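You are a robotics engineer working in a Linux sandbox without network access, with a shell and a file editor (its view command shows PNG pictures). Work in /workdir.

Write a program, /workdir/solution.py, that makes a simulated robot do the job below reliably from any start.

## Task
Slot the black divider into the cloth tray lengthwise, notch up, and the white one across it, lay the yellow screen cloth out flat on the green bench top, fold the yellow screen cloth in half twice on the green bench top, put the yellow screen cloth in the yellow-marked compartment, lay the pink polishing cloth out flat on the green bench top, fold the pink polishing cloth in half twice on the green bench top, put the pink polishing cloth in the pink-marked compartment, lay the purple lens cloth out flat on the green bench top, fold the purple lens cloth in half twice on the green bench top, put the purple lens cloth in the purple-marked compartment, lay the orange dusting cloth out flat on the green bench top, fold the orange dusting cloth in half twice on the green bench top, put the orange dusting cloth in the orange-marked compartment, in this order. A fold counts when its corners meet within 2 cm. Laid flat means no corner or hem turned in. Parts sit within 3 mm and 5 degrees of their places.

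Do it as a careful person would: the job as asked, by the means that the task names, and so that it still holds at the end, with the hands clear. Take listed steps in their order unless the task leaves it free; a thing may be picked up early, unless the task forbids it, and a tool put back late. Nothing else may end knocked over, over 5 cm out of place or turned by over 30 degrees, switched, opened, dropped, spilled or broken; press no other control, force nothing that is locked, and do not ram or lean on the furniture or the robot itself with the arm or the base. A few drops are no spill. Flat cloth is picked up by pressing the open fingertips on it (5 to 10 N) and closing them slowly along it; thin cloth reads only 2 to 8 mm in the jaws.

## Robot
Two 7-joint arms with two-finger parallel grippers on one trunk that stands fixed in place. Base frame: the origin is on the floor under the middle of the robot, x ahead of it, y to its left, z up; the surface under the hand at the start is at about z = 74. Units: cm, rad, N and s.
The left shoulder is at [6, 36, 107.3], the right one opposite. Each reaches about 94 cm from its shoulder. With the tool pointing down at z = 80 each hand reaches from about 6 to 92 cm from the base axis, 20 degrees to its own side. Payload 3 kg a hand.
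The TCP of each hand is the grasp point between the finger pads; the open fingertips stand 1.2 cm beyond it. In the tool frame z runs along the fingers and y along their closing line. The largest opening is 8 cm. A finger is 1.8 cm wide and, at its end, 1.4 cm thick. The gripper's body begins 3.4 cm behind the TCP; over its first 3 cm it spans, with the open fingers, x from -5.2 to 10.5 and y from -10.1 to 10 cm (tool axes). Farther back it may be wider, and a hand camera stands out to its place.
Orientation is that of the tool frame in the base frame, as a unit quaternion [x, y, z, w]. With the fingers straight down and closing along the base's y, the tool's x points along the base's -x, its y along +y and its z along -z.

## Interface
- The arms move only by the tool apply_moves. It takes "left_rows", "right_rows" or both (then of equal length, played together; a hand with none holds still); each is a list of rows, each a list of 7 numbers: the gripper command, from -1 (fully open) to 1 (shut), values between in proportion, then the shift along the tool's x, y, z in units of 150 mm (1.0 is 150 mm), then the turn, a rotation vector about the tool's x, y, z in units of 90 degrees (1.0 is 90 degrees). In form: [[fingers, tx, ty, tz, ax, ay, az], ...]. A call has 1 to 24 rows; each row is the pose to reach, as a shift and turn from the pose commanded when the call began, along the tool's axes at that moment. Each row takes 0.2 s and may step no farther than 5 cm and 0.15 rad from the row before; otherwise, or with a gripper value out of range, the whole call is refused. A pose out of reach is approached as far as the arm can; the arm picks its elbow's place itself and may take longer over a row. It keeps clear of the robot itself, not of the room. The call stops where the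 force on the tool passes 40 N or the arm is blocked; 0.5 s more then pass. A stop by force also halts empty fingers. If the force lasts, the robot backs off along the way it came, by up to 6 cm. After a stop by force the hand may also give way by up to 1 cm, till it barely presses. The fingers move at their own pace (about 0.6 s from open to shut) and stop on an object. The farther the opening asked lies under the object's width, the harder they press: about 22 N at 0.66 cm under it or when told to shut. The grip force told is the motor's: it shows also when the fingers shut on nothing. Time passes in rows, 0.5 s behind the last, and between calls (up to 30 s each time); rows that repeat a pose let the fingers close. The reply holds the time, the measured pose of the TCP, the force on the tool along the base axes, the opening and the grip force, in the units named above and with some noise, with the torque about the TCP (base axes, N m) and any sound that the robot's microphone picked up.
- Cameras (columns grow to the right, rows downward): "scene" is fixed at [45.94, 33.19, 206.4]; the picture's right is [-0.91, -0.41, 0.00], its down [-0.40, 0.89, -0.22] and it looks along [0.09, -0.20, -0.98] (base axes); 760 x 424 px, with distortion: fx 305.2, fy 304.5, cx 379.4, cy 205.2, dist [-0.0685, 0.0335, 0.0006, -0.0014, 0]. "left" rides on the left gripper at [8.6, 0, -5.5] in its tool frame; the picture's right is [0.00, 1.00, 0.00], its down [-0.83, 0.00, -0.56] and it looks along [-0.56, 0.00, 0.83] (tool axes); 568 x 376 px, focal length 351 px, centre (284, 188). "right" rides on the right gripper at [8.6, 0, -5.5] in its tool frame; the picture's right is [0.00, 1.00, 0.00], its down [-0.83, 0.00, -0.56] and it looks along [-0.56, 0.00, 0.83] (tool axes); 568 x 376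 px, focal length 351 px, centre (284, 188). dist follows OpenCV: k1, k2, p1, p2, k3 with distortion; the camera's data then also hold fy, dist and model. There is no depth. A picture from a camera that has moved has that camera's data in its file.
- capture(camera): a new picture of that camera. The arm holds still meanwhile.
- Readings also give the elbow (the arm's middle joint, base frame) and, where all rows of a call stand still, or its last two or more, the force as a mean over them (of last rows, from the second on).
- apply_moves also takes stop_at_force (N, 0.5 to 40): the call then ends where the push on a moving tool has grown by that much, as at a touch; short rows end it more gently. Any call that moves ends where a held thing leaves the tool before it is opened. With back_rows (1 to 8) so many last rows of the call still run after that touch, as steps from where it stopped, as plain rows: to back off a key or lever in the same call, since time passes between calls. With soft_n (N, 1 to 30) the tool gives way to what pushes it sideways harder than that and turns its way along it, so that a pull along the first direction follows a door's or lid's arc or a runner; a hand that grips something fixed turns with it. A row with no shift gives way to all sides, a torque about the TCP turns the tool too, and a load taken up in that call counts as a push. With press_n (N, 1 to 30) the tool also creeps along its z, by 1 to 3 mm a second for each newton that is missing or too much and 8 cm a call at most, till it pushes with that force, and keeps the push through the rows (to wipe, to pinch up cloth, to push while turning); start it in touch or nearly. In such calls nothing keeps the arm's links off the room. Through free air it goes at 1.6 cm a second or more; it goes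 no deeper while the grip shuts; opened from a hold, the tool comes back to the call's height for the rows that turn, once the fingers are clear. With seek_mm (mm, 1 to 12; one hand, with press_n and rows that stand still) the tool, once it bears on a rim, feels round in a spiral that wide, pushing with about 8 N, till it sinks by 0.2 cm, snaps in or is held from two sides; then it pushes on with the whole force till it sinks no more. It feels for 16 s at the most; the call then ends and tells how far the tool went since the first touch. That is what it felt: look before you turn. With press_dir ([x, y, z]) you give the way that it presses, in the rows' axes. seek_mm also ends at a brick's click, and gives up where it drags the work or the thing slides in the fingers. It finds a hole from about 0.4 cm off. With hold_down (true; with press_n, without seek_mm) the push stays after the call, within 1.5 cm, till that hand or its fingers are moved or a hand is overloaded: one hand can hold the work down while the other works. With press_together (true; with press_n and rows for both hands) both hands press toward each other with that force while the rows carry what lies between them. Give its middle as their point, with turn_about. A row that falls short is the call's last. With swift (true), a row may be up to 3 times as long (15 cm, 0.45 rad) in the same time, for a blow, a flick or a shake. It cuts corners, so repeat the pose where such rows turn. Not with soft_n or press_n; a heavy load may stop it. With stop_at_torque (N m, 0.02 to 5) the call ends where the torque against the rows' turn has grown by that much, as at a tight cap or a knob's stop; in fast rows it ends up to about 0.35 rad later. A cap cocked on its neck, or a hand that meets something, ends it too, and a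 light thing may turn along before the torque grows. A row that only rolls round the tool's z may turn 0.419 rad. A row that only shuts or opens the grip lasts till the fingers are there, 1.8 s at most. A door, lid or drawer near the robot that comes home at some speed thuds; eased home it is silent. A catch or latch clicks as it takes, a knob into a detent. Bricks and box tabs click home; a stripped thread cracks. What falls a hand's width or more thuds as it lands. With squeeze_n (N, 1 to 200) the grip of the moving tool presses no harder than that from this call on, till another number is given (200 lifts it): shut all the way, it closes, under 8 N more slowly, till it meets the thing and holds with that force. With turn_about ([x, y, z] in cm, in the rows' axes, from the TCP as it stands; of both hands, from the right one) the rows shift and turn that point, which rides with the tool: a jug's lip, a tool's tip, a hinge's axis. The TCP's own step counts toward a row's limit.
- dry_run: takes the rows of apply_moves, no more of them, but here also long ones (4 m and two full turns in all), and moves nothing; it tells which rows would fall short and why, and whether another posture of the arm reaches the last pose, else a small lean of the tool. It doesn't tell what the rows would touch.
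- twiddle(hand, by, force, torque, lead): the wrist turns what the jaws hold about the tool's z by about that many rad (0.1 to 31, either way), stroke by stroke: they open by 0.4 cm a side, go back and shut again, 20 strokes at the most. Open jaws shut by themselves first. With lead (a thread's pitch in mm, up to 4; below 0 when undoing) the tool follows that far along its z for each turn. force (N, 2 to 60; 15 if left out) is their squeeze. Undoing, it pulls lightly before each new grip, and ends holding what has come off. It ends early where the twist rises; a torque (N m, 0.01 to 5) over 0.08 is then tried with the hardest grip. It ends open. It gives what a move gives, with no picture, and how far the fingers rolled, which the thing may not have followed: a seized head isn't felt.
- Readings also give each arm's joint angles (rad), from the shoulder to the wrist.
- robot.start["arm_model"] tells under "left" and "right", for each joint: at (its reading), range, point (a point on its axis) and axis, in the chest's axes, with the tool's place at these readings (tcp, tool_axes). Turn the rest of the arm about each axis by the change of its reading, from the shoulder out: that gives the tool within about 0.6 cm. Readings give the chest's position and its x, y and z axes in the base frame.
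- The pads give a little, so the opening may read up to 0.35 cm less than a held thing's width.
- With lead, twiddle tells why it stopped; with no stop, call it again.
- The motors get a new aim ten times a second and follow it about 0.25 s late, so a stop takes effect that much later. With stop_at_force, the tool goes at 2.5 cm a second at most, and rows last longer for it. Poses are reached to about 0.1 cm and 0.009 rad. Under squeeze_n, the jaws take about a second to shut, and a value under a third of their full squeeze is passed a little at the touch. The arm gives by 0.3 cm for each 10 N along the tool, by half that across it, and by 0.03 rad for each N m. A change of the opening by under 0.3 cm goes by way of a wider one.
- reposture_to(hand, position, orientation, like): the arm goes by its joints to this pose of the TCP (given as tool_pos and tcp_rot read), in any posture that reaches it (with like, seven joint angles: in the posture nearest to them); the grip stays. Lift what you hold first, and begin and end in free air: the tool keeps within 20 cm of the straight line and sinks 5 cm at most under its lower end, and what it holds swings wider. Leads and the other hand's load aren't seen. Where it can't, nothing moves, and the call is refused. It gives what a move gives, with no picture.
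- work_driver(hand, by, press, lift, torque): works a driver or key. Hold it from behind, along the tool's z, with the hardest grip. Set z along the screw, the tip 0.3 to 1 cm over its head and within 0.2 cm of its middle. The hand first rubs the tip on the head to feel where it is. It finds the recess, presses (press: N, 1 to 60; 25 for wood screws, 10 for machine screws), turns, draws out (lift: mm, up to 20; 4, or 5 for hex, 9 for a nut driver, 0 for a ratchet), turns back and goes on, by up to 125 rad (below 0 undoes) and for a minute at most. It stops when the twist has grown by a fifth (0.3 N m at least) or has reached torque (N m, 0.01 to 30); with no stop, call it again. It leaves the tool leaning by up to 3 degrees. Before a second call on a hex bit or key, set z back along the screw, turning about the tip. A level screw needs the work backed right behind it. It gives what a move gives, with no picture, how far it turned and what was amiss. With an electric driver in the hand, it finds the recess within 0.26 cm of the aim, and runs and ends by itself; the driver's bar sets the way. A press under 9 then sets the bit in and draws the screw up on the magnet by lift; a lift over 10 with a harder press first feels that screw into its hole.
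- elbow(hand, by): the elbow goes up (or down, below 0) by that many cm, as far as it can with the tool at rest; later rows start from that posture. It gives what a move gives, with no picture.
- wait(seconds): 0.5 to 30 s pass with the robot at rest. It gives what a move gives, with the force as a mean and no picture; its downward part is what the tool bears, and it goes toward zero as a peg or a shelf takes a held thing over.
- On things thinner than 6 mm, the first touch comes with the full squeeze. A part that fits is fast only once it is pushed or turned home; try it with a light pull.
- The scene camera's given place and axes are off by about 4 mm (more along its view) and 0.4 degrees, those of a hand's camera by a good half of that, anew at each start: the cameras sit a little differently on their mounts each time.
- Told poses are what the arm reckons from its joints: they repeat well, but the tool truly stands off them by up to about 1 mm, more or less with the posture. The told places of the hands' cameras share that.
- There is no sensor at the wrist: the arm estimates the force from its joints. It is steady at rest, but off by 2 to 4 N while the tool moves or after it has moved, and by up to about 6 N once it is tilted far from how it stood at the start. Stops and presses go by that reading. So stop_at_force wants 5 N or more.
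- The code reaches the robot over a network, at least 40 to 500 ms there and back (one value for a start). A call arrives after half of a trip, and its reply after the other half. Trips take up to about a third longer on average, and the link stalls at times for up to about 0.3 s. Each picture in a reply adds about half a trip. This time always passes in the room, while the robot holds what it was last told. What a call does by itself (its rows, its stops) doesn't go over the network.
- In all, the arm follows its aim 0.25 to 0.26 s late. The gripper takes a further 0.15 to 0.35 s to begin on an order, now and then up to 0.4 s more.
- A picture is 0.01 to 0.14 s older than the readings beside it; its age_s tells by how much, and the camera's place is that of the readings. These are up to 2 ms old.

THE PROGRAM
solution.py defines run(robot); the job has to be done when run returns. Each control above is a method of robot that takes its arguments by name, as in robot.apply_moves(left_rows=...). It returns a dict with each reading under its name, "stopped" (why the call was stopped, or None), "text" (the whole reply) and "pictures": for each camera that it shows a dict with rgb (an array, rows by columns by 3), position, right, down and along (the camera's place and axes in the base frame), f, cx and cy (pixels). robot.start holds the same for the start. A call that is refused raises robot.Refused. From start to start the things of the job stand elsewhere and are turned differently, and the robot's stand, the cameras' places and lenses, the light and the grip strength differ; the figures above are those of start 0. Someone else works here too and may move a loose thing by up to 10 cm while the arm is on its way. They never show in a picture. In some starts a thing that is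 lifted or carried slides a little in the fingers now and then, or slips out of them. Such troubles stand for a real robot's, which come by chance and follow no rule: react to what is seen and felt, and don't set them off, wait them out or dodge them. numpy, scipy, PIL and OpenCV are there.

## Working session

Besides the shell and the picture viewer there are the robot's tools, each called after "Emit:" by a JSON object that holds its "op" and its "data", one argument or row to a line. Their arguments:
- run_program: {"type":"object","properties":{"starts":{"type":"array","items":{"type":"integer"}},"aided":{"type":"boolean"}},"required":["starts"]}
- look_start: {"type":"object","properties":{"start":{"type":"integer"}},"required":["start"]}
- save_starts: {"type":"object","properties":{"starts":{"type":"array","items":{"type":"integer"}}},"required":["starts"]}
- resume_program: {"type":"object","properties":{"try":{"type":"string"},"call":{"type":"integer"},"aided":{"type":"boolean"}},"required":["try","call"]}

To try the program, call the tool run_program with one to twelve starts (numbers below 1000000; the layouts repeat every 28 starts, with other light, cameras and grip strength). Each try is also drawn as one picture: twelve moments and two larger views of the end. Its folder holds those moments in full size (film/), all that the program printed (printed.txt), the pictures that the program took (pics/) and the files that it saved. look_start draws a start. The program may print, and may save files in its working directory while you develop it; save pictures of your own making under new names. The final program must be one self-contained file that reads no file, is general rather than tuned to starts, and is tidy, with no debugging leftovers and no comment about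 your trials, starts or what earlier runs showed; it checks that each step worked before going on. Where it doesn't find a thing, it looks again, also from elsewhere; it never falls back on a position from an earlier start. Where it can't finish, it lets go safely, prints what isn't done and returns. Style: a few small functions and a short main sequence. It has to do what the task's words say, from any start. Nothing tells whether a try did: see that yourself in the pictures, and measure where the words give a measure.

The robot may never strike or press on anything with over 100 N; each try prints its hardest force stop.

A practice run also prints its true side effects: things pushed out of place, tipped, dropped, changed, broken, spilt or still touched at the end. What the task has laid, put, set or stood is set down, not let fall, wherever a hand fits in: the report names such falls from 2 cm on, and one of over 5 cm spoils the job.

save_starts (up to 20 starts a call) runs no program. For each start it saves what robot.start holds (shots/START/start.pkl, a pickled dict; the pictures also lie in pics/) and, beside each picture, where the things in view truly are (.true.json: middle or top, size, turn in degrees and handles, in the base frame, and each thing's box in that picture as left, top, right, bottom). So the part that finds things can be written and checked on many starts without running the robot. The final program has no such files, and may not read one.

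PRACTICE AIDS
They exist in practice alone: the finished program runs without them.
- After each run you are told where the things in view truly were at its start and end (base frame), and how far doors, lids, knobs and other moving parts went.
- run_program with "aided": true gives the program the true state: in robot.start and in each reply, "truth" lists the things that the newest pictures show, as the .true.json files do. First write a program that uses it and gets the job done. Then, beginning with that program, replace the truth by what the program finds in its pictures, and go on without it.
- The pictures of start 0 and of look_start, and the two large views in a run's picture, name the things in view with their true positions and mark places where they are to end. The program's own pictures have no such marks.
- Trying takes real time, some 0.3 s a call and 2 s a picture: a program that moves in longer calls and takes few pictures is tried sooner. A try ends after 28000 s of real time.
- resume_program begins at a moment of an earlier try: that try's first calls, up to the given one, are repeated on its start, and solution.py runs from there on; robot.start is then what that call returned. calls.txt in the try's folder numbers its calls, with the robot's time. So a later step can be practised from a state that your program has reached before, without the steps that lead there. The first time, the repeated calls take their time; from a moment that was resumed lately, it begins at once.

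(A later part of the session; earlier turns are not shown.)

```bash
cd /workdir && sed -n 1,420p src/4_cloth.py
```

```text
# ----------------------------------------------------------- handling cloth

CLOTH_SIDE = 25.0
FOLDED_SIDE = 12.8
CLOTH_THICKNESS = 0.15
FINGER_THICKNESS = 1.4
SOFT_GRIP = 0.03
CORNER_DEPTH = 1.7
LEFTWARD = np.array([0.0, 1.0])
STRIP_ANGLE = -18


def facing(hand):
    """The yaw at which a hand faces the other one."""
    return -90 * SIDE[hand]


def pair(left, right, lean=3, gap=None, splay=0):
    """Waypoints at which two hands touch the bench; they face each other, but for a splay to the rear."""
    yaw = wrap(heading(right - left) + 135) - 135
    return {"left": pose(left, TOUCH_Z, yaw - splay, lean, 0, gap),
            "right": pose(right, TOUCH_Z, yaw + 180 + splay, lean, 0, gap)}


def abreast(middle, span, ahead=0, **stance):
    """Waypoints of two hands side by side, with their line square to a direction."""
    return pair(middle + span / 2 * towards(ahead + 90), middle - span / 2 * towards(ahead + 90), **stance)


def tipped(spot, onward, angle):
    """A waypoint with the hand's body tipped over in a direction."""
    turn = Rotation.from_rotvec([*(angle * turned(onward, 90)), 0], degrees=True).as_matrix()
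    yaw, pitch, roll = tool_angles(turn @ tool_axes(*spot[3:6]))
    return pose(spot, spot[2], spot[3] + wrap(yaw - spot[3]), pitch, roll)


def carry(rig, spots, onward, steps, **options):
    """Move hands in steps from their spots, each step as run, rise and, if need be, opening and tip."""
    def waypoint(spot, run, rise, gap=None, tip=0):
        return pose(spot[:2] + run * onward, spot[2] + rise, *tipped(spot, onward, tip)[3:6], gap)

    rig.move({hand: [waypoint(spot, *step) for step in steps] for hand, spot in spots.items()}, **options)


def pinch(rig, spots, height=0.6, press=0.17, grip=SOFT_GRIP):
    """Feel down from a height till the open fingertips touch, press a little deeper and close them slowly.

    If a hand is rolled, its higher finger stays on the cloth while the other one scrapes along the bench.
    """
    def closing(spot, gap):
        roll = np.clip(np.radians(spot[5]) * (spot[6] + FINGER_THICKNESS) / (gap + FINGER_THICKNESS), -0.12, 0.12)
        slide = np.sign(roll) * (spot[6] - gap) / 2 - 1.2 * roll
        return pose(spot[:2] + slide * towards(spot[3] + 90), spot[2] + height - abs(roll) * gap / 2, *spot[3:5], np.degrees(roll), gap)

    above = {hand: closing(spot, spot[6]) for hand, spot in spots.items()}
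    rig.move({hand: [spot + [*(-back * towards(spot[3])), rise, 0, 0, 0, 0] for back, rise in ((4, 12), (0, 4), (0, 1), (0, 0))]
              for hand, spot in above.items()})
    for hand in spots:
        rig.move({hand: [pose(z=TOUCH_Z - 0.4)]}, pace=0.08, stop_at_force=5)
        if TUNE("shots", 0): shot(rig, hand, "pre")  #dbg
    sunk = {hand: spot[2] - rig.place(hand)[2] + press for hand, spot in above.items()}
    touch = [float(rig.place(h)[2]) for h in spots]  #dbg
    for ease in (0, 0.07, 0.14, 0.22):
        opening = max(rig.width(hand) for hand in spots)
        gaps = np.linspace(opening, grip, int((opening - grip) / 0.37) + 2)
        with suppress(Mishap):
            rig.move({hand: [np.append(closing(spot, late)[:6] - [0, 0, sunk[hand] - ease, 0, 0, 0], gap)
                             for late, gap in zip([opening, *gaps], [*gaps, grip])] for hand, spot in spots.items()}, hold=1)
            break
    log("   pinch", rig.state["t"], ease, touch, [(rig.state[h + "_force"][2], rig.width(h)) for h in spots])  #dbg


def corner_spot(hand, tip, inward, layers, bite, lean=0):
    """The waypoint with one finger on a corner of some layers and the other on the bench beyond its tip."""
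    yaw = facing(hand) + wrap(heading(inward) + 90 - facing(hand), 180)
    roll = np.degrees(layers * CLOTH_THICKNESS / (bite + 1 + FINGER_THICKNESS)) * towards(yaw + 90) @ inward
    return pose(tip + (bite - 1) / 2 * inward, TOUCH_Z + layers * CLOTH_THICKNESS, yaw, lean, roll, bite + 1)


def scoop(rig, hem, inward):
    """Turn up all layers of a hem like a page, with one finger of the right hand, and close the other on them."""
    def waypoint(run, rise, roll=0.7, turn=25, gap=6.5):
        offset, lift = turned([gap / 2, TOUCH_Z - BENCH_Z], roll)
        return pose(hem + run * inward + offset * turned(inward, turn), floor + rise + lift, heading(inward) % 360 + turn - 90, 0, roll, gap)

    floor = BENCH_Z
    rig.move({"right": [waypoint(-1.2, rise) for rise in (8, 3, 1, 0.5)]})
    rig.move({"right": [pose(z=TOUCH_Z - 0.3)]}, pace=0.08, stop_at_force=5)
    floor += rig.place("right")[2] - waypoint(0, 0.05)[2]
    rig.move({"right": [waypoint(-1.2, 0), waypoint(0.6, 0), waypoint(0.9, 0.4), waypoint(1.4, 1, 10),
                        waypoint(2.2, 1.5, 24, 15, 4.5), waypoint(4.4, 2.6, 26, 10, SOFT_GRIP)]}, pace=0.35, hold=2)
    return rig.holds("right")


def take_corner(rig, tip, inward):
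    """Scoop up a corner of several layers, along the hem that has the cloth on its right."""
    if not any(scoop(rig, tip + 1.5 * turned(inward, -90) + deeper * inward, inward) for deeper in (0, 0.4, 0.8)):
        raise Mishap("the corner would not come up")


def straddle(rig, corners, depth=CORNER_DEPTH):
    """Close the fingers along the bench from both sides of a corner, so that they gather all its layers."""
    pinch(rig, {hand: pose(tip + depth * inward, TOUCH_Z, easy_yaw(hand, tip, heading(inward), TUNE("ysp", 360)), 0, 0, min(2 * depth + 3.6, 8))
                for hand, (tip, inward) in corners.items()}, height=0.4, press=-0.02, grip=TUNE("grip", SOFT_GRIP))
    check_grip(rig, *corners)


def slide(rig, hand, start, shift, yaw):
    """Press the shut fingertips on the top layer of a cloth and draw it along."""
    rig.move({hand: [pose(start, TOUCH_Z + 4, yaw, 0, 0, 0.2), pose(z=TOUCH_Z + 1.1)]}, pace=3, hold=1)
    rig.move({hand: [pose(z=TOUCH_Z - 0.3)]}, pace=0.08, stop_at_force=5)
    z = rig.place(hand)[2] - 0.08
    rig.move({hand: [pose(z=z), pose(start + shift), pose(), pose(z=z + 1)]}, pace=0.5)
    rig.move({hand: [pose(z=z + 5)]})


def check_grip(rig, *hands):
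    grips(rig, hands)  #dbg
    if not all(rig.holds(hand) for hand in hands):
        raise Mishap("the cloth is not in the fingers")


def let_go(rig, spots, height, opening=6):
    """Open the fingers slowly at a height over their spots, then lift them."""
    carry(rig, spots, LEFTWARD, [(0, height, gap) for gap in (1, 2, opening, opening, opening)] + [(0, height + 4)], pace=2)


def depth_in(outline, xy):
    """How far a point lies inside an outline; negative outside."""
    return cv2.pointPolygonTest(outline, (float(xy[0]), float(xy[1])), True)


def find_cloth(rig, site, colour):
    """Outline of a cloth, wherever on the bench it lies."""
    for hand, near in (("left", (11, 66)), ("left", (19, 60)), ("left", (0, 40)), ("right", (0, 5)), ("right", (25, 15))):
        if hand == "left":
            rig.move({hand: [view_pose(np.append(site.tray + near, BENCH_Z), 54, -10, -25)], "right": [resting("right")]})
            rig.raise_elbows()
        if colour in site.note_cloths(rig.look(hand) if hand == "left" else look_at(rig, hand, site.tray + near)):
            return site.cloths[colour]
    raise Mishap(f"the {colour} cloth was not found")


def pick_up(rig, site, colour):
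    """Lift a cloth, however it lies, by a spot clear of other things; returns the hand that holds it."""
    outline, others = site.cloths[colour], [site.cloths[other] for other in site.cloths if other != colour]
    hazards = site.hazards()

    def drawback(hand, xy):
        crowding = sum(max(0, 6 + depth_in(other, xy)) for other in others) + 3 * max(0, 7 - norm(hazards - xy).min())
        strain = max(0, abs(reach(hand, xy) - 54) - 22) + 2 * (hand == "right")
        return norm(xy - site.work) + 5 * (2 * max(0, 3.5 - depth_in(outline, xy)) + crowding + strain)

    grid = middle_of(outline) + np.mgrid[-14:14:0.7, -14:14:0.7].reshape(2, -1).T
    hand, spot = min(((hand, xy) for hand in SIDE for xy in grid), key=lambda choice: drawback(*choice))
    pinch(rig, {hand: pose(spot, TOUCH_Z, 0, 0, 0, 5.5)}, height=1.4)
    rig.move({hand: [pose(z=BENCH_Z + 10), pose(spot + 4 * unit(site.work - spot), BENCH_Z + 33)]}, pace=3.5)
    check_grip(rig, hand)
    return hand


def put_down(rig, hand, place):
    """Lower a hanging cloth into a heap on the bench."""
    rig.move({hand: [pose(place), pose(z=BENCH_Z + 5)]}, pace=4)
    rig.move({hand: [pose(gap=8), pose(), pose(), pose(z=BENCH_Z + 14), pose(place - [8, 0], BENCH_Z + 28)]})


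# ------------------------------------------------- opening a cloth in the air

HANG_AXIS = np.array([50.0, 0.0])
HANG_Z = BENCH_Z + 51
VIEW_DISTANCE = 34
VIEW_TURNS = (-68, -23, 22, 67)


def approach_yaw(hand):
    return -102 * SIDE[hand]


def hanging_mask(picture, colour):
    """The hanging cloth, without things of its colour on the bench behind it."""
    mask = tint_mask(picture, colour, against_grey=True)
    pixels = np.argwhere(mask)
    mask[tuple(pixels[unit(rays(picture, pixels[:, ::-1]))[:, 2] < -0.11].T)] = 0
    blobs = sorted(contours(mask), key=cv2.contourArea)
    if not blobs or cv2.contourArea(blobs[-1]) < 1500:
        raise Mishap("no cloth hangs from the hand")
    return cv2.drawContours(np.zeros_like(mask), blobs[-1:], 0, 1, -1)


def beside(picture, mask, points):
    """How far points show outside a mask: once with height counting much, once hardly."""
    pixels = project(picture, points).T[::-1]
    return np.array([map_coordinates(distance_transform_edt(mask == 0, sampling=(weight, 1)), pixels, order=0, cval=999)
                     for weight in (4, 0.15)]) * VIEW_DISTANCE / picture["f"]


def hanging_shape(rig, holder, colour):
    """Turn the cloth before the other hand's camera and carve its lower part out of space.

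    Returns points measured from the grip, and the margin that the cloth's sway added to them.
    """
    viewer, grip = OTHER[holder], np.append(HANG_AXIS, HANG_Z)

    def misses(points, turn, level):
        view = view_pose(grip + [0, 0, level + 8], VIEW_DISTANCE, approach_yaw(viewer), 70)
        rig.move({holder: [pose(HANG_AXIS, HANG_Z, facing(holder) + turn, 0, 0)], viewer: [view]}, smooth=True, hold=1)
        picture = rig.look(viewer)
        keep_view(rig, holder, picture, turn)  #dbg
        return beside(picture, hanging_mask(picture, colour), grip + turned(points, turn))

    plane = turned(np.mgrid[0:1, -15:15:0.3, -37:-3:0.3].reshape(3, -1).T, approach_yaw(viewer) - VIEW_TURNS[0])
    low = np.min(plane[:, 2] + 3 * misses(plane, VIEW_TURNS[0], -31)[0])
    space = np.mgrid[-13:13:0.3, -13:13:0.3, low - 7:low + 11:0.3].reshape(3, -1).T
    strict, loose = np.sort([misses(space, turn, low) for turn in VIEW_TURNS], axis=0).swapaxes(0, 1)
    miss = np.maximum(strict[-2], loose[-1])  # a tip seen edge-on may be missing from one view
    margin = miss[np.argmin(space[:, 2] + 3 * miss)] + 0.3
    if margin > 3:
        raise Mishap("the hanging cloth cannot be made out")
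    return space[miss < margin], margin


def corner_hold(shape):
    """The lowest corner of a hanging shape and the side from which it is easiest to reach."""
    tip = shape[shape[:, 2].argmin()]
    tip = shape[(norm(shape - tip) < 1.8) & (shape[:, 2] < tip[2] + 1.3)].mean(axis=0)
    spot = np.append(tip[:2], shape[:, 2].min() + 1.4)
    around = (shape - spot)[shape[:, 2] < spot[2] + 6, :2]
    return spot, {side: np.max(around @ towards(side)) for side in range(0, 360, 10)}


def hem_holds(shape, margin):
    """The two places where the hems rise from the lowest corner, each with the side it faces."""
    level = shape[:, 2].min() + 5
    cut = shape[np.abs(shape[:, 2] - level) < 0.2, :2]
    across = np.linalg.svd(cut - cut.mean(axis=0), full_matrices=False)[2][0]
    holds = []
    for out in (across, -across):
        extent = cut @ out
        end = cut[extent > extent.max() - 2].mean(axis=0)
        holds.append((np.append(end + (extent.max() - margin - 1.2 - end @ out) * out, level), heading(out)))
    return holds


def turn_for(holder, side):
    """How far the holder must turn to show a side of the cloth to the other hand."""
    return wrap(approach_yaw(OTHER[holder]) + 180 - side)


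def take_hanging(rig, holder, spot, side):
    """Close the free hand, held level, on a spot of the hanging cloth."""
    taker, turn = OTHER[holder], turn_for(holder, side)
    xy, z = HANG_AXIS + turned(spot[:2], turn), HANG_Z + spot[2]
    yaw = approach_yaw(taker)
    back = pose(xy - 10 * towards(yaw), z - 1, yaw, 85, 0, 6)
    rig.move({holder: [pose(yaw=facing(holder) + turn)], taker: [back]}, smooth=True, hold=6)
    aim_error(rig, taker, np.append(xy, z), turn)  #dbg
    rig.move({taker: [pose(xy - 4 * towards(yaw)), pose(xy, z), pose(), pose(gap=3), pose(gap=0)]}, pace=2, hold=3)
    grips(rig, [taker])  #dbg
    if not rig.holds(taker):
        rig.move({taker: [pose(gap=8), back]})
    return rig.holds(taker)


def level_hands(rig, holder, span, z, pitch):
    """Swing the two grips side by side."""
    taker = OTHER[holder]
    start = {hand: rig.measured(hand) for hand in SIDE}
    middle, apart = (rig.place(holder) + rig.place(taker)) / 2, rig.place(holder) - rig.place(taker)
    ways = {holder: [], taker: []}
    for share in (0.25, 0.5, 0.75, 1):
        half = unit(unit(apart) * (1 - share) + [0, SIDE[holder] * share, 0]) * (norm(apart) * (1 - share) + span * share) / 2
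        for hand, sign in ((holder, 1), (taker, -1)):
            place = middle * (1 - share) + np.append(HANG_AXIS, z) * share + sign * half
            yaw = np.interp(share, [0, 0.6], [start[hand][3], facing(hand)])
            ways[hand].append(pose(place, place[2], yaw, start[hand][4] * (1 - share) + pitch * share, 0))
    rig.move(ways, pace=4.2)


def hand_over(rig, holder):
    taker = OTHER[holder]
    level_hands(rig, holder, min(norm(rig.place(holder) - rig.place(taker)) - 0.5, 13), HANG_Z - 9, 45)
    check_grip(rig, taker)
    away = HANG_AXIS + [0, 24 * SIDE[holder]]
    rig.move({holder: [pose(gap=8), pose(), pose(), pose(away), pose(z=HANG_Z - 20, yaw=approach_yaw(holder), pitch=60)],
              taker: [pose(), pose(), pose(), pose(z=HANG_Z - 4), pose(HANG_AXIS, HANG_Z, facing(taker) - 30, 0)]})


def swing_round(rig, spots, onward, run, rise):
    """Bring the hands to a step from their spots, keeping the cloth between them stretched."""
    start = {hand: rig.measured(hand) for hand in SIDE}
    span = norm(start["left"][:2] - start["right"][:2])
    ways = {hand: [] for hand in SIDE}
    for share in np.linspace(0, 1, 5)[1:]:
        now = {hand: start[hand] + share * (spot + [*(run * onward), rise, 0, 0, 0, 0] - start[hand])
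               for hand, spot in spots.items()}
        middle = (now["left"][:2] + now["right"][:2]) / 2
        for hand, spot in now.items():
            ways[hand].append(pose(middle + span / 2 * unit(spot[:2] - middle), *spot[2:6]))
    rig.move(ways, smooth=True, hold=3)
    check_grip(rig, *SIDE)


def lay_down(rig, spots, onward):
    """Draw a cloth that hangs between the hands onto the bench till the hands are at their spots."""
    swing_round(rig, spots, onward, -24, 27)
    corners(rig, "hanging")  #dbg
    carry(rig, spots, onward, [(-23.5, 22), (-18.5, 17), (-4, 2.8), (0, 0.6)], pace=2.5)


def open_in_air(rig, site, colour):
    """Regrip till the cloth hangs by a corner, take a far hem too and lay it down with one fold left in it."""
    if pick_up(rig, site, colour) == "right":
        put_down(rig, "right", site.work + 6 * LEFTWARD)
        return
    rig.move({"left": [pose(), pose(HANG_AXIS, HANG_Z, facing("left") - 40)],
              "right": [pose((55, -42), 104, 100, 0), pose((55, -30), 104, approach_yaw("right"), 55)]})
    holder = "left"
    for _ in range(7):
        shape, margin = hanging_shape(rig, holder, colour)
        log("  hang", holder, "t", rig.state["t"], "low", shape[:, 2].min().round(1), "margin", margin)  #dbg
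        if shape[:, 2].min() > -1.15 * CLOTH_SIDE:
            spot, bulk = corner_hold(shape)
            side = min(bulk, key=lambda side: max(bulk[side], 2.5) + (turn_for(holder, side) / 75) ** 2)
            if take_hanging(rig, holder, spot, side):
                hand_over(rig, holder)
                holder = OTHER[holder]
        elif take_hanging(rig, holder, *min(hem_holds(shape, margin), key=lambda hold: abs(turn_for(holder, hold[1])))):
            span = norm(rig.place("left") - rig.place("right")) + 0.5
            level_hands(rig, holder, span, HANG_Z - 17, 15)
            spots, onward = abreast(site.work + [-2, 2], span, 18 * SIDE[holder]), -towards(18 * SIDE[holder])
            lay_down(rig, spots, onward)
            carry(rig, spots, onward, [(0, 0.5, 1), (0, 0.5, 2), (0.5, 0.5, 3), (1, 0.5, 4), (4, 0.5), (4, 6)], pace=1.2)
            return
    raise Mishap("the cloth would not open")


# --------------------------------------------------- flattening and folding

def survey(rig, site, colour, place):
    """Outline of the cloth in the work area, seen from above a place."""
    rig.move({"left": [pose(z=BENCH_Z + 14, gap=8), view_pose(np.append(place, BENCH_Z), 45, -90, -28)],
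              "right": [pose(rig.place("right")[:2] - 8 * LEFTWARD, BENCH_Z + 14, gap=8),
                        pose(site.work - [5, 34], BENCH_Z + 22, 45, 0, 0)]})
    rig.raise_elbows()
    picture = rig.look("left")
    outline = site.note_cloths(picture).get(colour)
    keep_survey(rig, picture, outline, site.work)  #dbg
    if outline is None:
        raise Mishap(f"the {colour} cloth is not in the work area")
    return outline


def misshape(outline, width, length):
    """How far, at worst, an outline is from a full rectangle of a size."""
    box = see_rectangle(outline)
    sides = norm(box - np.roll(box, -1, axis=0))
    blunt = max(-depth_in(outline, corner) for corner in box)
    ragged = max(abs(depth_in(np.float32(box), xy)) for xy in outline)
    log("  shape", sides, "blunt %.2f ragged %.2f" % (blunt, ragged))  #dbg
    return max(blunt, ragged, *np.abs(np.sort(sides) - [width, width, length, length]))


def far_hem(outline):
    """Left and right corner of a straight, square hem on the far side of an outline, or None."""
    found = []
    tips = see_corners(outline)
    for right, ahead, back in tips:
        for left, on, behind in tips:
            along = heading(left - right)
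            bends = np.array([heading(ahead), heading(-behind), heading(back) - 90, heading(on) - 90]) - along
            awkward = max(0, abs(wrap(along - 95)) - 40) + 20 * max(0, reach("left", left) - 78, reach("right", right) - 78)
            found.append((abs(norm(left - right) - CLOTH_SIDE + 0.5) + np.abs(wrap(bends)).sum() / 12 + awkward / 4, left, right))
    flaw, left, right = min(found, key=lambda hem: hem[0], default=(np.inf,) * 3)
    log("  hem flaw", np.round(flaw, 1), left, right)  #dbg
    return (left, right) if flaw < 9 else None


def lay_by_hem(rig, site, left, right):
    """Lift a cloth by both corners of its far hem and draw it out flat."""
    along = unit(right - left)
    straddle(rig, {"left": (left, turned(along, -45)), "right": (right, turned(along, -135))})
    span = min(norm(right - left), CLOTH_SIDE) - TUNE("slack", 1.2)
    carry(rig, abreast((left + right) / 2, span, heading(along) + 90, splay=30), turned(along, -90), [(1, 3), (3, 14), (8, 28)], pace=3.5)
    spots = abreast(site.work + [CLOTH_SIDE / 2, 0], span, splay=30)
    lay_down(rig, spots, towards(0))
    let_go(rig, spots, 0.6)


def lay_flat(rig, site, colour):
    """Spread a cloth out in the work area; returns its outline."""
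    outline = find_cloth(rig, site, colour)
    for attempt in range(9):
        area, hem = cv2.contourArea(outline) / CLOTH_SIDE ** 2, far_hem(outline)
        if area > 0.93 and misshape(outline, CLOTH_SIDE, CLOTH_SIDE) < 1.1:
            return outline
        if hem and area > 0.4 and attempt % 4 < 3:
            lay_by_hem(rig, site, *hem)
        else:
            open_in_air(rig, site, colour)
        outline = survey(rig, site, colour, site.work)
    raise Mishap("the cloth does not lie flat")


def fold_first(rig, site, colour, outline):
    """Lift the flat cloth by the middles of two hems and draw it down doubled; returns its new outline."""
    near_left, near_right, far_right, far_left = see_rectangle(outline)
    left, right = (near_left + far_left) / 2, (near_right + far_right) / 2
    spots = pair(left + 1.75 * unit(right - left), right + 1.75 * unit(left - right), gap=7.7)
    onward = towards(STRIP_ANGLE + 90)
    pinch(rig, spots)
    carry(rig, spots, onward, [(0, 3)], pace=1.5)
    check_grip(rig, *SIDE)
    carry(rig, spots, onward, [(0, 14)], pace=2)
    ends = abreast(site.work + 3 * onward, norm(right - left) - 3.5, STRIP_ANGLE + 90)
    swing_round(rig, ends, onward, -15, 14)
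    carry(rig, ends, onward, [(-15, 11), (-13, 8.5), (-9, 6.8), (-5.5, 4.5), (-2, 2.2), (0, 1)], pace=2)
    carry(rig, ends, onward, [(0, 1, 2), (0, 1, 4), (0, 1), (0, 1), (1.5, 2.5), (3, 5)])
    NOW["tag"] = "f1"  #dbg
    outline = survey(rig, site, colour, site.work)
```

```bash
cd /workdir && sed -n 420,900p src/4_cloth.py; cat src/5_main.py
```

```text
    outline = survey(rig, site, colour, site.work)
    if misshape(outline, FOLDED_SIDE, CLOTH_SIDE) > 1.1:
        raise Mishap("the first fold is uneven")
    return outline


def corner_of(box, index):
    """A corner of a box and the direction that halves its angle."""
    return box[index], unit(unit(box[index - 1] - box[index]) + unit(box[index - 3] - box[index]))


def turn_over(rig, box):
    """Lift the far end of a doubled cloth by both corners and lay it onto the near end."""
    along, across = unit(box[2] + box[3] - box[0] - box[1]), unit(box[3] - box[2])
    rig.move({"left": [pose(box[3] + 12 * LEFTWARD, BENCH_Z + 20, pitch=0)]})
    take_corner(rig, box[2], -along)
    grips(rig, ["right"]); rel(rig, "scooped", box[2], along); shot(rig, "right", "scoop")  #dbg
    rig.move({"right": [pose(box[2] - 2 * along + 0.3 * across, TOUCH_Z + 2.2, heading(across), 24, 0)]}, pace=1)
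    pinch(rig, {"left": corner_spot("left", box[3] - 0.7 * across, turned(-along, 10), 1.6, 2.6, lean=5)}, 0.7, 0.12)
    check_grip(rig, *SIDE)
    start = np.array([rig.place(hand)[:2] for hand in SIDE])
    end = box[:2] + turned(np.array([[3.1, -1.1], [1.2, 0.4]]), heading(along))
    arc = [(pair(*(start + share * (end - start)), lean=22, splay=10 * share - 5), rise)
           for share, rise in ((0, 2), (0.1, 5), (0.3, 7.5), (0.55, 8), (0.8, 5.5), (0.95, 2.3), (1, 1.1))]
    rig.move({hand: [spots[hand] + [0, 0, rise, 0, 0, 0, 0] for spots, rise in arc] for hand in SIDE}, pace=2)
    grips(rig, SIDE); rel(rig, "land", box[1], along); shot(rig, "right", "land"); shot(rig, "left", "land")  #dbg
    carry(rig, arc[-1][0], -along, [(gap / 2 - 0.5, 1.1, gap) for gap in range(1, 6)] + [(2.5, 1.1), (6, 1.1), (6, 6)], pace=1.2)


def top_corner(rig, colour, near, inward):
    """The outermost corner of a folded cloth and the corner of its top layer, seen from close by."""
    rig.move({"right": [view_pose(np.append(near + 4 * inward, BENCH_Z + 1.5), 20, heading(inward), 10), pose(gap=8)]}, hold=1)
    picture = rig.look("right")
    whole, top = see_cloth(picture, colour), see_top_layer(picture, colour, BENCH_Z + 0.8)
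    keep_close(rig, picture, near, inward)  #dbg
    if whole is None or top is None or cv2.contourArea(top) < 0.55 * FOLDED_SIDE ** 2:
        raise Mishap("the top layer is turned back")
    return whole[np.argmin(whole @ inward)], top[np.argmin(top @ inward)] - 0.3 * inward


def match_corners(rig, colour, near, inward):
    """Draw the top layer of a twice folded cloth along till its corner lies on the others."""
    for _ in range(3):
        near, top = top_corner(rig, colour, near, inward)
        rel(rig, f"top {turned(top - near, 45 - heading(inward))}", near, turned(inward, -45))  #dbg
        shift = near + 0.3 * inward - top
        if norm(shift) < 0.9:
            return
        slide(rig, "right", top + 2.4 * inward, shift, heading(inward))
    raise Mishap("the corners do not meet")


def fold_second(rig, site, colour, outline):
    """Fold the doubled cloth end onto end; returns its new outline."""
    box = see_rectangle(outline, STRIP_ANGLE)
    turn_over(rig, box)
    rig.move({"left": [pose(box[0] + [4, 16], BENCH_Z + 22, pitch=0)]})
    match_corners(rig, colour, *corner_of(box, 1))
    NOW["tag"] = "f2"  #dbg
    outline = survey(rig, site, colour, (box[0] + box[1] + box.mean(axis=0)) / 3)
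    if misshape(outline, FOLDED_SIDE, FOLDED_SIDE) > TUNE("f2", 1.5):
        raise Mishap("the second fold is uneven")
    return outline


def tow(rig, tail, stops):
    """Draw a folded cloth by its corner through some 3D stops, the right hand turning with the cloth that trails it."""
    stops, yaw, way = [rig.place("right"), *stops], rig.aim["right"][3], []
    for place in np.vstack([np.linspace(a, b, int(norm(b - a) / 1.2) + 2)[1:] for a, b in zip(stops, stops[1:])]):
        tail = place[:2] + 7 * unit(tail - place[:2])
        yaw += wrap(heading(tail - place[:2]) - yaw)
        way.append(pose(place, place[2], yaw, -14, 0))
    rig.move({"right": way})
    check_grip(rig, "right")


def stow(rig, site, colour, outline):
    """Take the folded cloth by its four corners and draw it over the rim into its compartment."""
    site.marks = find_marks(rig, "right", site.marks)
    place, depth, h = site.marks[TUNE("to", colour)], TUNE("depth2", 2.0), TUNE("h", 1)
    box = see_rectangle(outline, STRIP_ANGLE)
    straddle(rig, {"right": corner_of(box, 1)}, depth)
    inward = towards(wrap(tray_pose(site.marks)[1], 90) + 90 + 45 * np.sign(place[0] - site.tray[0]))
    end = place - (FOLDED_SIDE / 2 ** 0.5 - depth) * inward
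    bend, over = end + 25 * inward, TRAY_RIM_Z + 2.2
    entry = np.array([bend[0], max(bend[1], site.tray[1] + 22)])
    stops = [((rig.place("right")[:2] + entry) / 2, over - 1), (entry, over), (bend, over), (end + 10 * inward, over), (end, TOUCH_Z + 0.4 + h)]
    tow(rig, box.mean(axis=0), [np.append(*stop) for stop in stops])
    shot(rig, "right", "in"); rel(rig, "in", end, inward)  #dbg
    carry(rig, {"right": rig.aim["right"].copy()}, inward, [(0, 0, 1), (0, 0, 2), (0, 0, 3), (0, 0), (0, 0), (0, 4, 3), (0, 5)], pace=2)
    shot(rig, "right", "in"); rel(rig, "free", end, inward)  #dbg
    for run in TUNE("pats", (2.5, 0.5)):
        rig.move({"right": [pose(end + run * inward, gap=0.2), pose(), pose(z=TOUCH_Z + 2.2)]}, pace=1)
        rig.move({"right": [pose(z=TOUCH_Z + 0.6)]}, pace=0.15, stop_at_force=5)
        shot(rig, "right", "in")  #dbg
        rig.move({"right": [pose(z=TOUCH_Z + 6)]}, pace=2)
        rel(rig, "pat", end, inward)  #dbg
    rig.move({"right": [view_pose(np.append(place, TRAY_FLOOR_Z), 38, 60, -30), pose(gap=8)]})
    picture = rig.look("right")
    outline = see_cloth(picture, colour, TRAY_FLOOR_Z + 0.8)
    NOW["tag"] = "in"; keep_survey(rig, picture, outline, place); rel(rig, "stowed", end, inward)  #dbg
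    if outline is None or norm(middle_of(outline) - place) > 2.5 or misshape(outline, FOLDED_SIDE, FOLDED_SIDE) > 1.5:
        raise Mishap("the cloth does not lie folded in its compartment")


def set_down(rig, site):
    """Lower whatever cloth the hands hold onto the work area, open them and lift them clear."""
    keeper = max(SIDE, key=lambda hand: rig.holds(hand) * rig.place(hand)[2])
    if rig.holds(keeper) and rig.place(keeper)[2] > BENCH_Z + 5:
        free = OTHER[keeper]
        away = rig.place(free)[:2] - 10 * towards(rig.aim[free][3])
        rig.move({free: [pose(gap=8), pose(), pose(), pose(away, max(rig.place(free)[2], BENCH_Z + 22)), resting(free)]})
        rig.move({keeper: [pose(z=max(rig.place(keeper)[2] - 15, BENCH_Z + 18), pitch=0, roll=0)]})
        put_down(rig, keeper, site.work + 6 * LEFTWARD)
    rig.move({hand: [pose(gap=4), pose(), pose(), pose(z=max(rig.place(hand)[2], BENCH_Z + 16)),
                     pose(rig.place(hand)[:2] + 10 * SIDE[hand] * LEFTWARD), resting(hand)] for hand in SIDE})


# ------------------------------------------------------------------ the job

def clear_work_area(rig, site):
    """The orange cloth comes last but lies in the way: heap it at the back of the bench."""
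    for shade in DIVIDERS:
        site.stands[shade] = find_divider(rig, "right", shade, site.stand)
    find_cloth(rig, site, "orange")
    put_down(rig, pick_up(rig, site, "orange"), site.tray + [35, 65])


def do_cloth(rig, site, colour):
    NOW.update(col=colour, tag="lay")  #dbg
    outline = lay_flat(rig, site, colour)
    outline = fold_first(rig, site, colour, outline)
    outline = fold_second(rig, site, colour, outline)
    stow(rig, site, colour, outline)


def persist(step, rig, site, *what, tries=6):
    """Do a step, starting it afresh after each mishap."""
    for tries_left in reversed(range(TUNE("tries", tries))):
        try:
            return step(rig, site, *what)
        except Mishap as mishap:
            log("MISHAP", rig.state["t"], what, mishap)  #dbg
            set_down(rig, site)
            if not tries_left:
                raise


def run(robot):
    rig = Rig(robot)
    steps = [(fit_divider, shade, "divider") for shade in DIVIDERS] + [(do_cloth, colour, "cloth") for colour in COLOURS]
    steps = steps[TUNE("first", 0):TUNE("steps", 6)]  #dbg
    try:
        site = Site(find_marks(rig, "right"))
        for hand in ("right", "left"):
            calibrate(rig, hand, site.tray)
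        log("MOUNT", {h: m.round(3).tolist() for h, m in rig.mount.items()})  #dbg
        persist(clear_work_area, rig, site)
        while steps:
            persist(steps[0][0], rig, site, steps[0][1])
            log("DONE", steps[0][1], rig.state["t"])  #dbg
            steps.pop(0)
        rig.move({hand: [resting(hand)] for hand in SIDE})
    except Mishap as mishap:
        print(f"Stopped because {mishap}. Not done:", ", ".join(f"the {name} {kind}" for _, name, kind in steps))
```

```bash
cd /workdir && cat src/2_vision.py src/3_tray.py src/9_dbg.py
```

```text
# ------------------------------------------------------------------ vision

# Lowest hue, highest hue and lowest saturation.
TINTS = {"yellow": (42, 80, 0.45), "pink": (305, 358, 0.22), "purple": (238, 290, 0.25),
         "orange": (5, 28.5, 0.42), "green": (130, 190, 0.3), "brown": (28.5, 48, 0.27)}


def remounted(picture, error):
    """The picture with its camera shifted and turned by an error given in the camera's axes."""
    axes = np.array([picture["right"], picture["down"], picture["along"]], float)
    right, down, along = Rotation.from_rotvec(error[3:], degrees=True).as_matrix() @ axes
    return dict(picture, position=picture["position"] + error[:3] @ axes, right=right, down=down, along=along)


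def project(picture, points):
    """Pixels at which 3D points show."""
    seen = (points - picture["position"]) @ np.array([picture["right"], picture["down"], picture["along"]]).T
    return picture["f"] * seen[:, :2] / np.maximum(seen[:, 2:], 1e-3) + [picture["cx"] - 0.5, picture["cy"] - 0.5]


def rays(picture, pixels):
    slope = (np.reshape(pixels, (-1, 2)) - [picture["cx"] - 0.5, picture["cy"] - 0.5]) / picture["f"]
    return slope @ np.array([picture["right"], picture["down"]]) + picture["along"]


def on_level(picture, pixels, z):
    """Where pixels lie on the level plane at height z."""
    ray, eye = rays(picture, pixels), picture["position"]
    return np.float32(eye[:2] + ray[:, :2] * (z - eye[2]) / np.minimum(ray[:, 2:], -1e-3))


def hsv(picture):
    return cv2.split(cv2.cvtColor(cv2.GaussianBlur(np.float32(picture["rgb"]) / 255, (0, 0), 0.8), cv2.COLOR_RGB2HSV))


def tint_mask(picture, colour, against_grey=False):
    low, high, pale = TINTS[colour]
    if against_grey:
        cast = np.median(picture["rgb"], axis=(0, 1))
        picture = dict(picture, rgb=picture["rgb"] / cast * cast.mean())
        low, high, pale = low - 6, high + 8, 0.2
    hue, saturation, value = hsv(picture)
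    return np.uint8((hue > low) & (hue < high) & (saturation > pale) & (saturation * value > 0.03))


def square(size):
    return np.ones((size, size), np.uint8)


def contours(mask, mode=cv2.RETR_EXTERNAL):
    return [c for c in cv2.findContours(mask, mode, cv2.CHAIN_APPROX_NONE)[0] if len(c) > 40]


def middle_of(outline):
    moments = cv2.moments(np.float32(outline))
    return np.array([moments["m10"], moments["m01"]]) / moments["m00"]


def see_marks(picture):
    """Middles of the tray's coloured frames that show whole, by colour."""
    marks = {}
    for colour in COLOURS:
        for contour in contours(tint_mask(picture, colour), cv2.RETR_LIST):
            outline = on_level(picture, contour, TRAY_FLOOR_Z)
            area, box = cv2.contourArea(outline), np.prod(cv2.minAreaRect(outline)[1])
            if cv2.contourArea(contour, oriented=True) > 0 and 85 < area < 135 and area > 0.93 * box:
                marks[colour] = middle_of(outline)
    return marks


def see_bars(picture, shade, top_z):
    """Black or white bars standing over the bench, each as (middle, direction, length) of its top edge."""
    _, saturation, value = hsv(picture)
    green = tint_mask(picture, "green")
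    if not green.any():
        return []
    ground = green | tint_mask(picture, "brown")
    bright = value > 0.7 * np.median(value[green > 0])
    bars = []
    for contour in contours(cv2.morphologyEx(np.uint8((saturation < 0.27) & (bright == (shade == "white"))),
                                             cv2.MORPH_OPEN, square(3))):
        blob = cv2.drawContours(np.zeros_like(green), [contour], 0, 1, -1)
        around = cv2.dilate(blob, square(11)) > cv2.dilate(blob, square(7))
        outline = on_level(picture, contour, top_z)
        _, size, angle = cv2.minAreaRect(outline)
        if max(size) < 12 or min(size) > 7 or ground[around].mean() < 0.55:
            continue
        angle += 90 * (size[0] < size[1])
        along, across = turned(outline - picture["position"][:2], -angle).T
        far = np.percentile(across, 90 if across.mean() > 0 else 10)
        middle = [(along.min() + along.max()) / 2, far - 0.15 * np.sign(far)]
        bars.append((picture["position"][:2] + turned(middle, angle), angle, np.ptp(along)))
    return bars


def see_cloth(picture, colour, z=BENCH_Z + 0.15):
    """Outline of a cloth that lies at height z, or None."""
    core = cv2.morphologyEx(tint_mask(picture, colour), cv2.MORPH_OPEN, square(3))
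    solid = cv2.erode(core, square(21))
    outlines = [on_level(picture, contour, z) for contour in contours(core)
                if (cv2.drawContours(np.zeros_like(core), [contour], 0, 1, -1) & solid).any()]
    outlines = [outline for outline in outlines if 25 < cv2.contourArea(outline) < 900]
    return max(outlines, key=cv2.contourArea, default=None)


def see_top_layer(picture, colour, z):
    """Outline of the largest patch of a cloth that no hem crosses, or None."""
    cloth = tint_mask(picture, colour)
    if not cloth.any():
        return None
    steepness = np.hypot(*np.gradient(np.log(cv2.GaussianBlur(np.float32(picture["rgb"]).sum(axis=2), (0, 0), 1.1) + 10)))
    hems = cv2.drawContours(np.zeros_like(cloth), contours(np.uint8(steepness > 3.5 * np.median(steepness[cloth > 0])), cv2.RETR_LIST), -1, 1)
    patches = contours(cv2.morphologyEx(np.uint8(cloth > hems), cv2.MORPH_OPEN, cv2.getStructuringElement(cv2.MORPH_ELLIPSE, (9, 9))))
    return on_level(picture, max(patches, key=cv2.contourArea), z) if patches else None


def see_notch(picture, middle, angle, z):
    """Where a bar's face is cut through at height z, or None."""
    along = np.arange(-8, 8, 0.04)
    points = np.array([[*(middle + step * towards(angle)), z + rise] for rise in (-0.3, 0, 0.3) for step in along])
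    pixels = np.float32(project(picture, points)).reshape(3, -1, 2)
    face = cv2.remap(np.float32(picture["rgb"]), pixels, None, cv2.INTER_LINEAR).mean(axis=0)
    before, after = np.roll(face, 16, axis=0), np.roll(face, -16, axis=0)
    narrowness = norm(face - (before + after) / 2) - norm(before - after)
    peak = narrowness.argmax()
    contrast = norm(face - (before + after)[peak] / 2) * (np.abs(along - along[peak]) < 0.64)
    log("   notch", narrowness[peak], along[peak])  #dbg
    return middle + along[contrast > contrast.max() / 2].mean() * towards(angle) if narrowness[peak] > 18 else None


def see_corners(outline):
    """Sharp outward corners of an outline, each as (tip, one edge's direction, the other's)."""
    ring = outline if cv2.contourArea(outline, oriented=True) > 0 else outline[::-1]
    ring = np.vstack([ring, ring[:1]])
    run = np.append(0, np.cumsum(norm(np.diff(ring, axis=0))))
    ring = np.column_stack([np.interp(np.arange(0, run[-1], 0.1), run, column) for column in ring.T])
    ahead = unit(np.roll(ring, -35, axis=0) - np.roll(ring, -6, axis=0))
    behind = unit(np.roll(ring, 35, axis=0) - np.roll(ring, 6, axis=0))
    chord = unit(np.roll(ring, -20, axis=0) - np.roll(ring, 20, axis=0))
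    bulge = np.sum((ring - np.roll(ring, 20, axis=0)) * turned(chord, -90), axis=1)
    peaks = (bulge > 0.8) & (bulge == np.max([np.roll(bulge, shift) for shift in range(-15, 16)], axis=0))
    return list(zip(ring[peaks], ahead[peaks], behind[peaks]))


def see_rectangle(outline, ahead=0):
    """Corners of the four-sided fit to an outline, looking ahead: near left, near right, far right, far left."""
    middle, _, angle = cv2.minAreaRect(outline)
    angle = ahead + wrap(angle - ahead, 90)
    lines = []
    for quarter in range(4):
        out, along = turned(outline - middle, -angle - 90 - 90 * quarter).T
        side = (out > 0.5 * out.max()) & (np.abs(along) < 0.8 * along.max())
        slope, offset = np.polyfit(along[side], out[side], 1)
        lines.append([*turned([1, -slope], angle + 90 + 90 * quarter), -offset])
    meets = np.cross(lines, np.roll(lines, -1, axis=0))
    return middle + meets[:, :2] / meets[:, 2:]


# ------------------------------------------------------- tray and dividers

# Length, direction in the tray and height of the notch's middle over the lower edge.
DIVIDERS = {"black": (34.2, 0, 2.7), "white": (32.2, 90, 0.7)}
DIVIDER_HEIGHT = 3.4
STAND_Z = BENCH_Z + 0.8
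GRIP_HEIGHT = 2.2
GRIP_OFFSET = 2.2


def resting(hand):
    return pose((44, 38) if hand == "left" else (44, -60), 106, -60 * SIDE[hand], 0, 0, 8)


def look_at(rig, hand, xy, turn=0, distance=50):
    """Picture of a place on the bench, from as nearly above as the arm reaches."""
    xy = np.array(xy, float)
    pitch = np.interp(reach(hand, xy), [45, 85], [-25, 8])
    view = view_pose(np.append(xy, BENCH_Z), distance, bearing(hand, xy) + turn, pitch)
    rig.move({hand: [view], OTHER[hand]: [resting(OTHER[hand])]})
    rig.raise_elbows()
    return rig.look(hand)


def tray_pose(marks):
    """Middle of the tray and the direction of its long side."""
    corners = np.array(list(marks.values()))
    spokes = sorted(corners - corners.mean(axis=0), key=heading)
    sides = spokes[0] + spokes[1], spokes[1] + spokes[2]
    long_side, short_side = sorted(sides, key=norm, reverse=True)
    angle = heading(long_side)
    return corners.mean(axis=0), angle + wrap(heading(short_side) - angle, 90) / 2


class Site:
    """Where things on the bench were last seen."""

    def __init__(self, marks):
        self.marks = marks
        self.stands = {}
        self.cloths = {}
        self.right_edge = self.tray[1] - 24

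    @property
    def tray(self):
        return tray_pose(self.marks)[0]

    @property
    def stand(self):
        return np.mean([middle for middle, _ in self.stands.values()] or [self.tray + [24, 25]], axis=0)

    @property
    def work(self):
        """Middle of the free patch of bench beside the tray."""
        return np.array([48, max(self.tray[1] + 38, 0)])

    def note_cloths(self, picture):
        """Keep and return the outlines of the cloths that a picture shows on the bench."""
        seen = {colour: see_cloth(picture, colour) for colour in COLOURS}
        self.cloths = {colour: outline for colour, outline in seen.items()
                       if outline is not None and middle_of(outline)[1] > self.right_edge}
        return self.cloths

    def hazards(self):
        """Points along the walls and bars that a finger must not come down on."""
        run = np.linspace(-17, 17, 35)[:, None]
        angle = tray_pose(self.marks)[1]
        walls = [(self.tray + offset * towards(side + 90), side) for side in (angle, angle + 90) for offset in (-17, 0, 17)]
        return np.vstack([middle + run * towards(side) for middle, side in walls + list(self.stands.values())])


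def find_marks(rig, hand, known=None):
    """All four marks of the tray. Once their pattern is known, seeing two of them is enough."""
    guess = tray_pose(known)[0] if known else (45, -30)
    places = [guess, (45, -42), (45, -18), (58, -30)]
    for attempt in range(8):
        seen = see_marks(look_at(rig, hand, places.pop(0), (0, 20, -20)[attempt % 3] - 20 * (hand == "left")))
        log("   marks", seen)  #dbg
        if len(seen) == len(COLOURS):
            return seen
        if known and seen and all(norm(seen[colour] - known[colour]) < 0.5 for colour in seen) and len(seen) == 1:
            return known
        if known and len(seen) > 1:
            before, now = (np.array([marks[colour] for colour in seen]) for marks in (known, seen))
            angle = heading(now[-1] - now[0]) - heading(before[-1] - before[0])
            return {colour: now.mean(axis=0) + turned(xy - before.mean(axis=0), angle) for colour, xy in known.items()}
        places.insert(0 if seen else len(places), np.mean(list(seen.values()), axis=0) if seen else guess)
    raise Mishap("the tray was not found")


def calibrate(rig, hand, tray):
    """Find how the hand's camera really sits, from the tray's marks seen from several sides."""
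    pictures = [look_at(rig, hand, tray, turn, distance) for turn, distance in ((50, 52), (0, 42), (-50, 52))]
    sights = [(picture, COLOURS.index(colour), project(picture, np.array([[*xy, TRAY_FLOOR_Z]])))
              for picture in pictures for colour, xy in see_marks(picture).items()]

    def misfit(unknown):
        marks = np.column_stack([tray + unknown[6:].reshape(4, 2), [TRAY_FLOOR_Z] * 4])
        misses = [project(remounted(picture, unknown[:6]), marks[[mark]]) - pixel for picture, mark, pixel in sights]
        return np.append(misses, 1.5 * unknown[:6])

    rig.mount[hand] = rig.mount[hand] + least_squares(misfit, np.zeros(14)).x[:6]
    fit = least_squares(misfit, np.zeros(14)); log("calib", hand, len(sights), fit.x[:6], "rms", fit.fun[:-6].std().round(2), "tray", tray + fit.x[6:].reshape(4, 2).mean(0))  #dbg


def find_divider(rig, hand, shade, guess):
    """Middle and direction of a divider in its stand, with its notch the right way up."""
    length, _, notch_height = DIVIDERS[shade]
    for place in (guess, (68, -20), (68, 5), (55, -5)):
        picture = look_at(rig, hand, place, -bearing(hand, np.array(place)) / 2)
        for closer in range(4):
            bars = [bar for bar in see_bars(picture, shade, STAND_Z + DIVIDER_HEIGHT) if bar[2] < length + 2]
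            log("   bars", shade, bars)  #dbg
            if not bars:
                break
            middle, angle, seen = max(bars, key=lambda bar: bar[2])
            if closer and seen > length / 2 and norm(middle - place) < 3:
                notch = see_notch(picture, middle, angle, STAND_Z + notch_height)
                if notch is not None:
                    return notch, angle
            place = middle
            rig.move({hand: [view_pose(np.append(place, STAND_Z + 3), 33 + closer, wrap(angle + 90, 180), 2 * closer)]})
            picture = rig.look(hand)
    raise Mishap(f"the {shade} divider was not found")


def divider_grip(hand, middle, angle):
    """Where and at what yaw a hand holds a divider, clear of the notch."""
    facing = bearing(hand, middle) - 20 * SIDE[hand]
    yaw = facing + wrap(angle - facing, 180)
    return middle - GRIP_OFFSET * towards(yaw), yaw


def take_divider(rig, hand, middle, angle):
    xy, yaw = divider_grip(hand, middle, angle)
    rig.move({hand: [pose(xy - 3 * unit(xy - SHOULDER[hand]), BENCH_Z + 14, yaw, 0, 0, 3), pose(xy, STAND_Z + 5.5)]})
    if not rig.move({hand: [pose(z=STAND_Z + GRIP_HEIGHT)]}, stop_at_force=8):
        rig.move({hand: [pose(gap=1), pose(gap=0)]}, hold=1)
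    rig.move({hand: [pose(z=STAND_Z + GRIP_HEIGHT + 2), pose(z=TRAY_RIM_Z + 7)]}, pace=2)
    log("  took", rig.width(hand))  #dbg


def lower_divider(rig, hand, middle, angle, floor_z):
    """Lower a divider to a floor, feeling it into the slots that it meets; tells whether it got there.

    If only one end sinks, the hand tilts, and the next attempt is made a little toward that end.
    """
    xy, yaw = divider_grip(hand, middle, angle)
    home = floor_z + GRIP_HEIGHT
    for _ in range(3):
        rig.move({hand: [pose(xy, home + 9, yaw, 0, 0), pose(z=home + 5)]}, pace=3.5)
        rig.move({hand: [pose(z=home - 0.1)]}, pace=0.3, stop_at_force=8)
        thing(rig, hand, "down")  #dbg
        if rig.place(hand)[2] > home + 0.5:
            rig.feel_in(hand)
        if rig.place(hand)[2] < home + 0.5 and abs((rig.place(hand)[:2] - xy) @ towards(yaw + 90)) < 0.3:
            return True
        xy = xy - 0.3 * np.sign(rig.measured(hand)[4]) * towards(yaw)
        rig.move({hand: [pose(z=home + 9)]}, pace=1)
    return False


def press_home(rig, hand):
    """Let go of a divider, press on its top edge and check its height."""
    top = TRAY_FLOOR_Z + DIVIDER_HEIGHT + TOUCH_Z - BENCH_Z
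    rig.move({hand: [pose(gap=2), pose(), pose(z=top + 1.2), pose(), pose(gap=0)]}, pace=2)
    touched = rig.move({hand: [pose(z=top - 0.6)]}, pace=0.2, stop_at_force=7)
    height = rig.place(hand)[2] - top
    thing(rig, hand, f"pressed {touched} {height:.2f}")  #dbg
    rig.move({hand: [pose(z=top + 8), pose(gap=8)]})
    if not touched or abs(height) > 0.2:
        raise Mishap("a divider does not stand on the tray's floor")


def fit_divider(rig, site, shade):
    """Take a divider from its stand to its slots; if it will not go in, put it back."""
    middle, angle = site.stands[shade] = find_divider(rig, "right", shade, site.stand)
    hand = min(SIDE, key=lambda hand: max(reach(hand, middle), reach(hand, site.tray)))
    if hand == "left":
        middle, angle = find_divider(rig, hand, shade, middle)
    divider_error(rig, hand, shade, middle, angle)  #dbg
    take_divider(rig, hand, middle, angle)
    for _ in range(3):
        site.marks = find_marks(rig, hand, site.marks)
        tray, tray_angle = tray_pose(site.marks)
        log("  tray", tray, tray_angle)  #dbg
        if not rig.holds(hand):
            raise Mishap(f"the {shade} divider is not in the fingers")
        if lower_divider(rig, hand, tray, tray_angle + DIVIDERS[shade][1], TRAY_FLOOR_Z):
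            return press_home(rig, hand)
    lower_divider(rig, hand, middle, angle, STAND_Z)
    raise Mishap(f"the {shade} divider would not go in")


import pickle, traceback
np.set_printoptions(precision=2, suppress=True, linewidth=220, legacy='1.25')
NOW = dict(col='orange', shade='black', tag='', tune={}); REC = []; VIEWS = []
def log(*a):
    with open('log.txt', 'a') as f: print(*[round(float(x), 2) if isinstance(x, (float, np.floating)) else x for x in a], file=f)
def TUNE(k, v): return NOW['tune'].get(k, v)
def truth(rig, key, field='centre'):
    for t in rig.state.get('truth', []):
        if t['name'].startswith(key) and field in t: return t
def tc(rig): return truth(rig, NOW['col'], 'own_corners')
def trace(rig, tracks, options):
    s = rig.state
    miss = {h: float(norm(rig.place(h) - t[-1, :3])) for h, t in tracks.items()}
    with open('trace.txt', 'a') as f:
        print(s['t'], *[f"{h[0]} {rig.measured(h)} F{np.array(s[h+'_force'])} q{np.array(s[h+'_joint angles'])}" for h in tracks], options, s['stopped'] or '', file=f)
    if not options and not s['stopped'] and (max(miss.values()) > 0.6): log('   !!', s['t'], miss, (s['stopped'] or '')[:100])
    for l in s['text'].split('\n'):
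        if 'sound' in l.lower() or 'heard' in l.lower(): log('   SOUND', s['t'], l[:100])
def thing(rig, hand, tag):
    t = truth(rig, NOW['shade']); y = truth(rig, 'cloth tray')
    log('   ', tag, rig.state['t'], rig.place(hand), 'F', np.array(rig.state[hand + '_force']), t and (t['centre'], t.get('yaw'), t.get('tilt')), y and y['centre'][:2])
def divider_error(rig, hand, shade, middle, angle):
    NOW['shade'] = shade; t = truth(rig, shade)
    log('divider', shade, hand, middle, angle, t and turned(middle - t['centre'][:2], -t['yaw']))
def grips(rig, hands):
    t = tc(rig); out = []
    for h in hands:
        d = (np.array(t['own_corners']) - rig.place(h)) @ rig.axes(h) if t else np.zeros((1, 3))
        out += [rig.width(h), rig.state[h + '_grasp_force'], d[np.argmin(norm(d))].round(1)]
    log('   grips', *out)
def corners(rig, tag):
    t = tc(rig)
    if t: log('   corners', tag, t['own_corners'])
def aim_error(rig, hand, p, turn):
    t = tc(rig)
    if t:
        c = np.array(t['own_corners']); log('   aim turn', round(turn), 'corner', ((c - p) @ rig.axes(hand))[np.argmin(norm(c - p))].round(1), 'drops', np.sort(HANG_Z - c[:, 2]))
def small(p): return dict(p, rgb=cv2.imencode('.png', p['rgb'])[1])
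def keep_view(rig, holder, picture, turn):
    t = tc(rig)
    with open('views.pkl', 'ab') as f: pickle.dump(dict(pic=small(picture), turn=turn, holder=holder, col=NOW['col'], t=rig.state['t'], corners=t and t['own_corners']), f)
def spread_of(t):
    c = np.array(t['own_corners']); return np.sort(norm(c[:, None] - c)[np.triu_indices(4, 1)]).round(1)
def keep_survey(rig, picture, outline, work):
    t = tc(rig)
    with open('rec.pkl', 'ab') as f: pickle.dump(dict(pic=small(picture), truth=t, col=NOW['col'], tag=NOW['tag'], W=work, t=rig.state['t']), f)
    log(' survey', NOW['col'], NOW['tag'], 't', rig.state['t'], 'area', outline is not None and round(cv2.contourArea(outline)), t and (t['lies_open'], t['top_z']), t and spread_of(t))


N = [0]
def shot(rig, hand, name):
    p = rig.look(hand); N[0] += 1; im = p['rgb'][::-1, ::-1, ::-1][:280, 24:544]
    cv2.imwrite(f'x_{N[0]:02d}{hand[0]}{name}.png', cv2.resize(np.clip(im * (110 / im.mean()), 0, 255).astype(np.uint8), None, fx=.55, fy=.55, interpolation=cv2.INTER_AREA))
_run = run
def run(robot):
    try: _run(robot)
    except Exception: log(traceback.format_exc())

def rel(rig, tag, origin, along):
    t = tc(rig)
    if t: log('   rel', tag, turned(np.array(t['own_corners']) - [*origin, 74], -heading(along)).round(1).tolist(), spread_of(t)[-1])
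def keep_close(rig, picture, near, inward):
    with open('close.pkl', 'ab') as f: pickle.dump(dict(pic=small(picture), truth=tc(rig), col=NOW['col'], near=near, inward=inward, t=rig.state['t']), f)

def side_shot(rig, hand, target, yaw, pitch, dist):
    rig.move({hand: [view_pose(target, dist, yaw, pitch)]}); shot(rig, hand, 'side')
```

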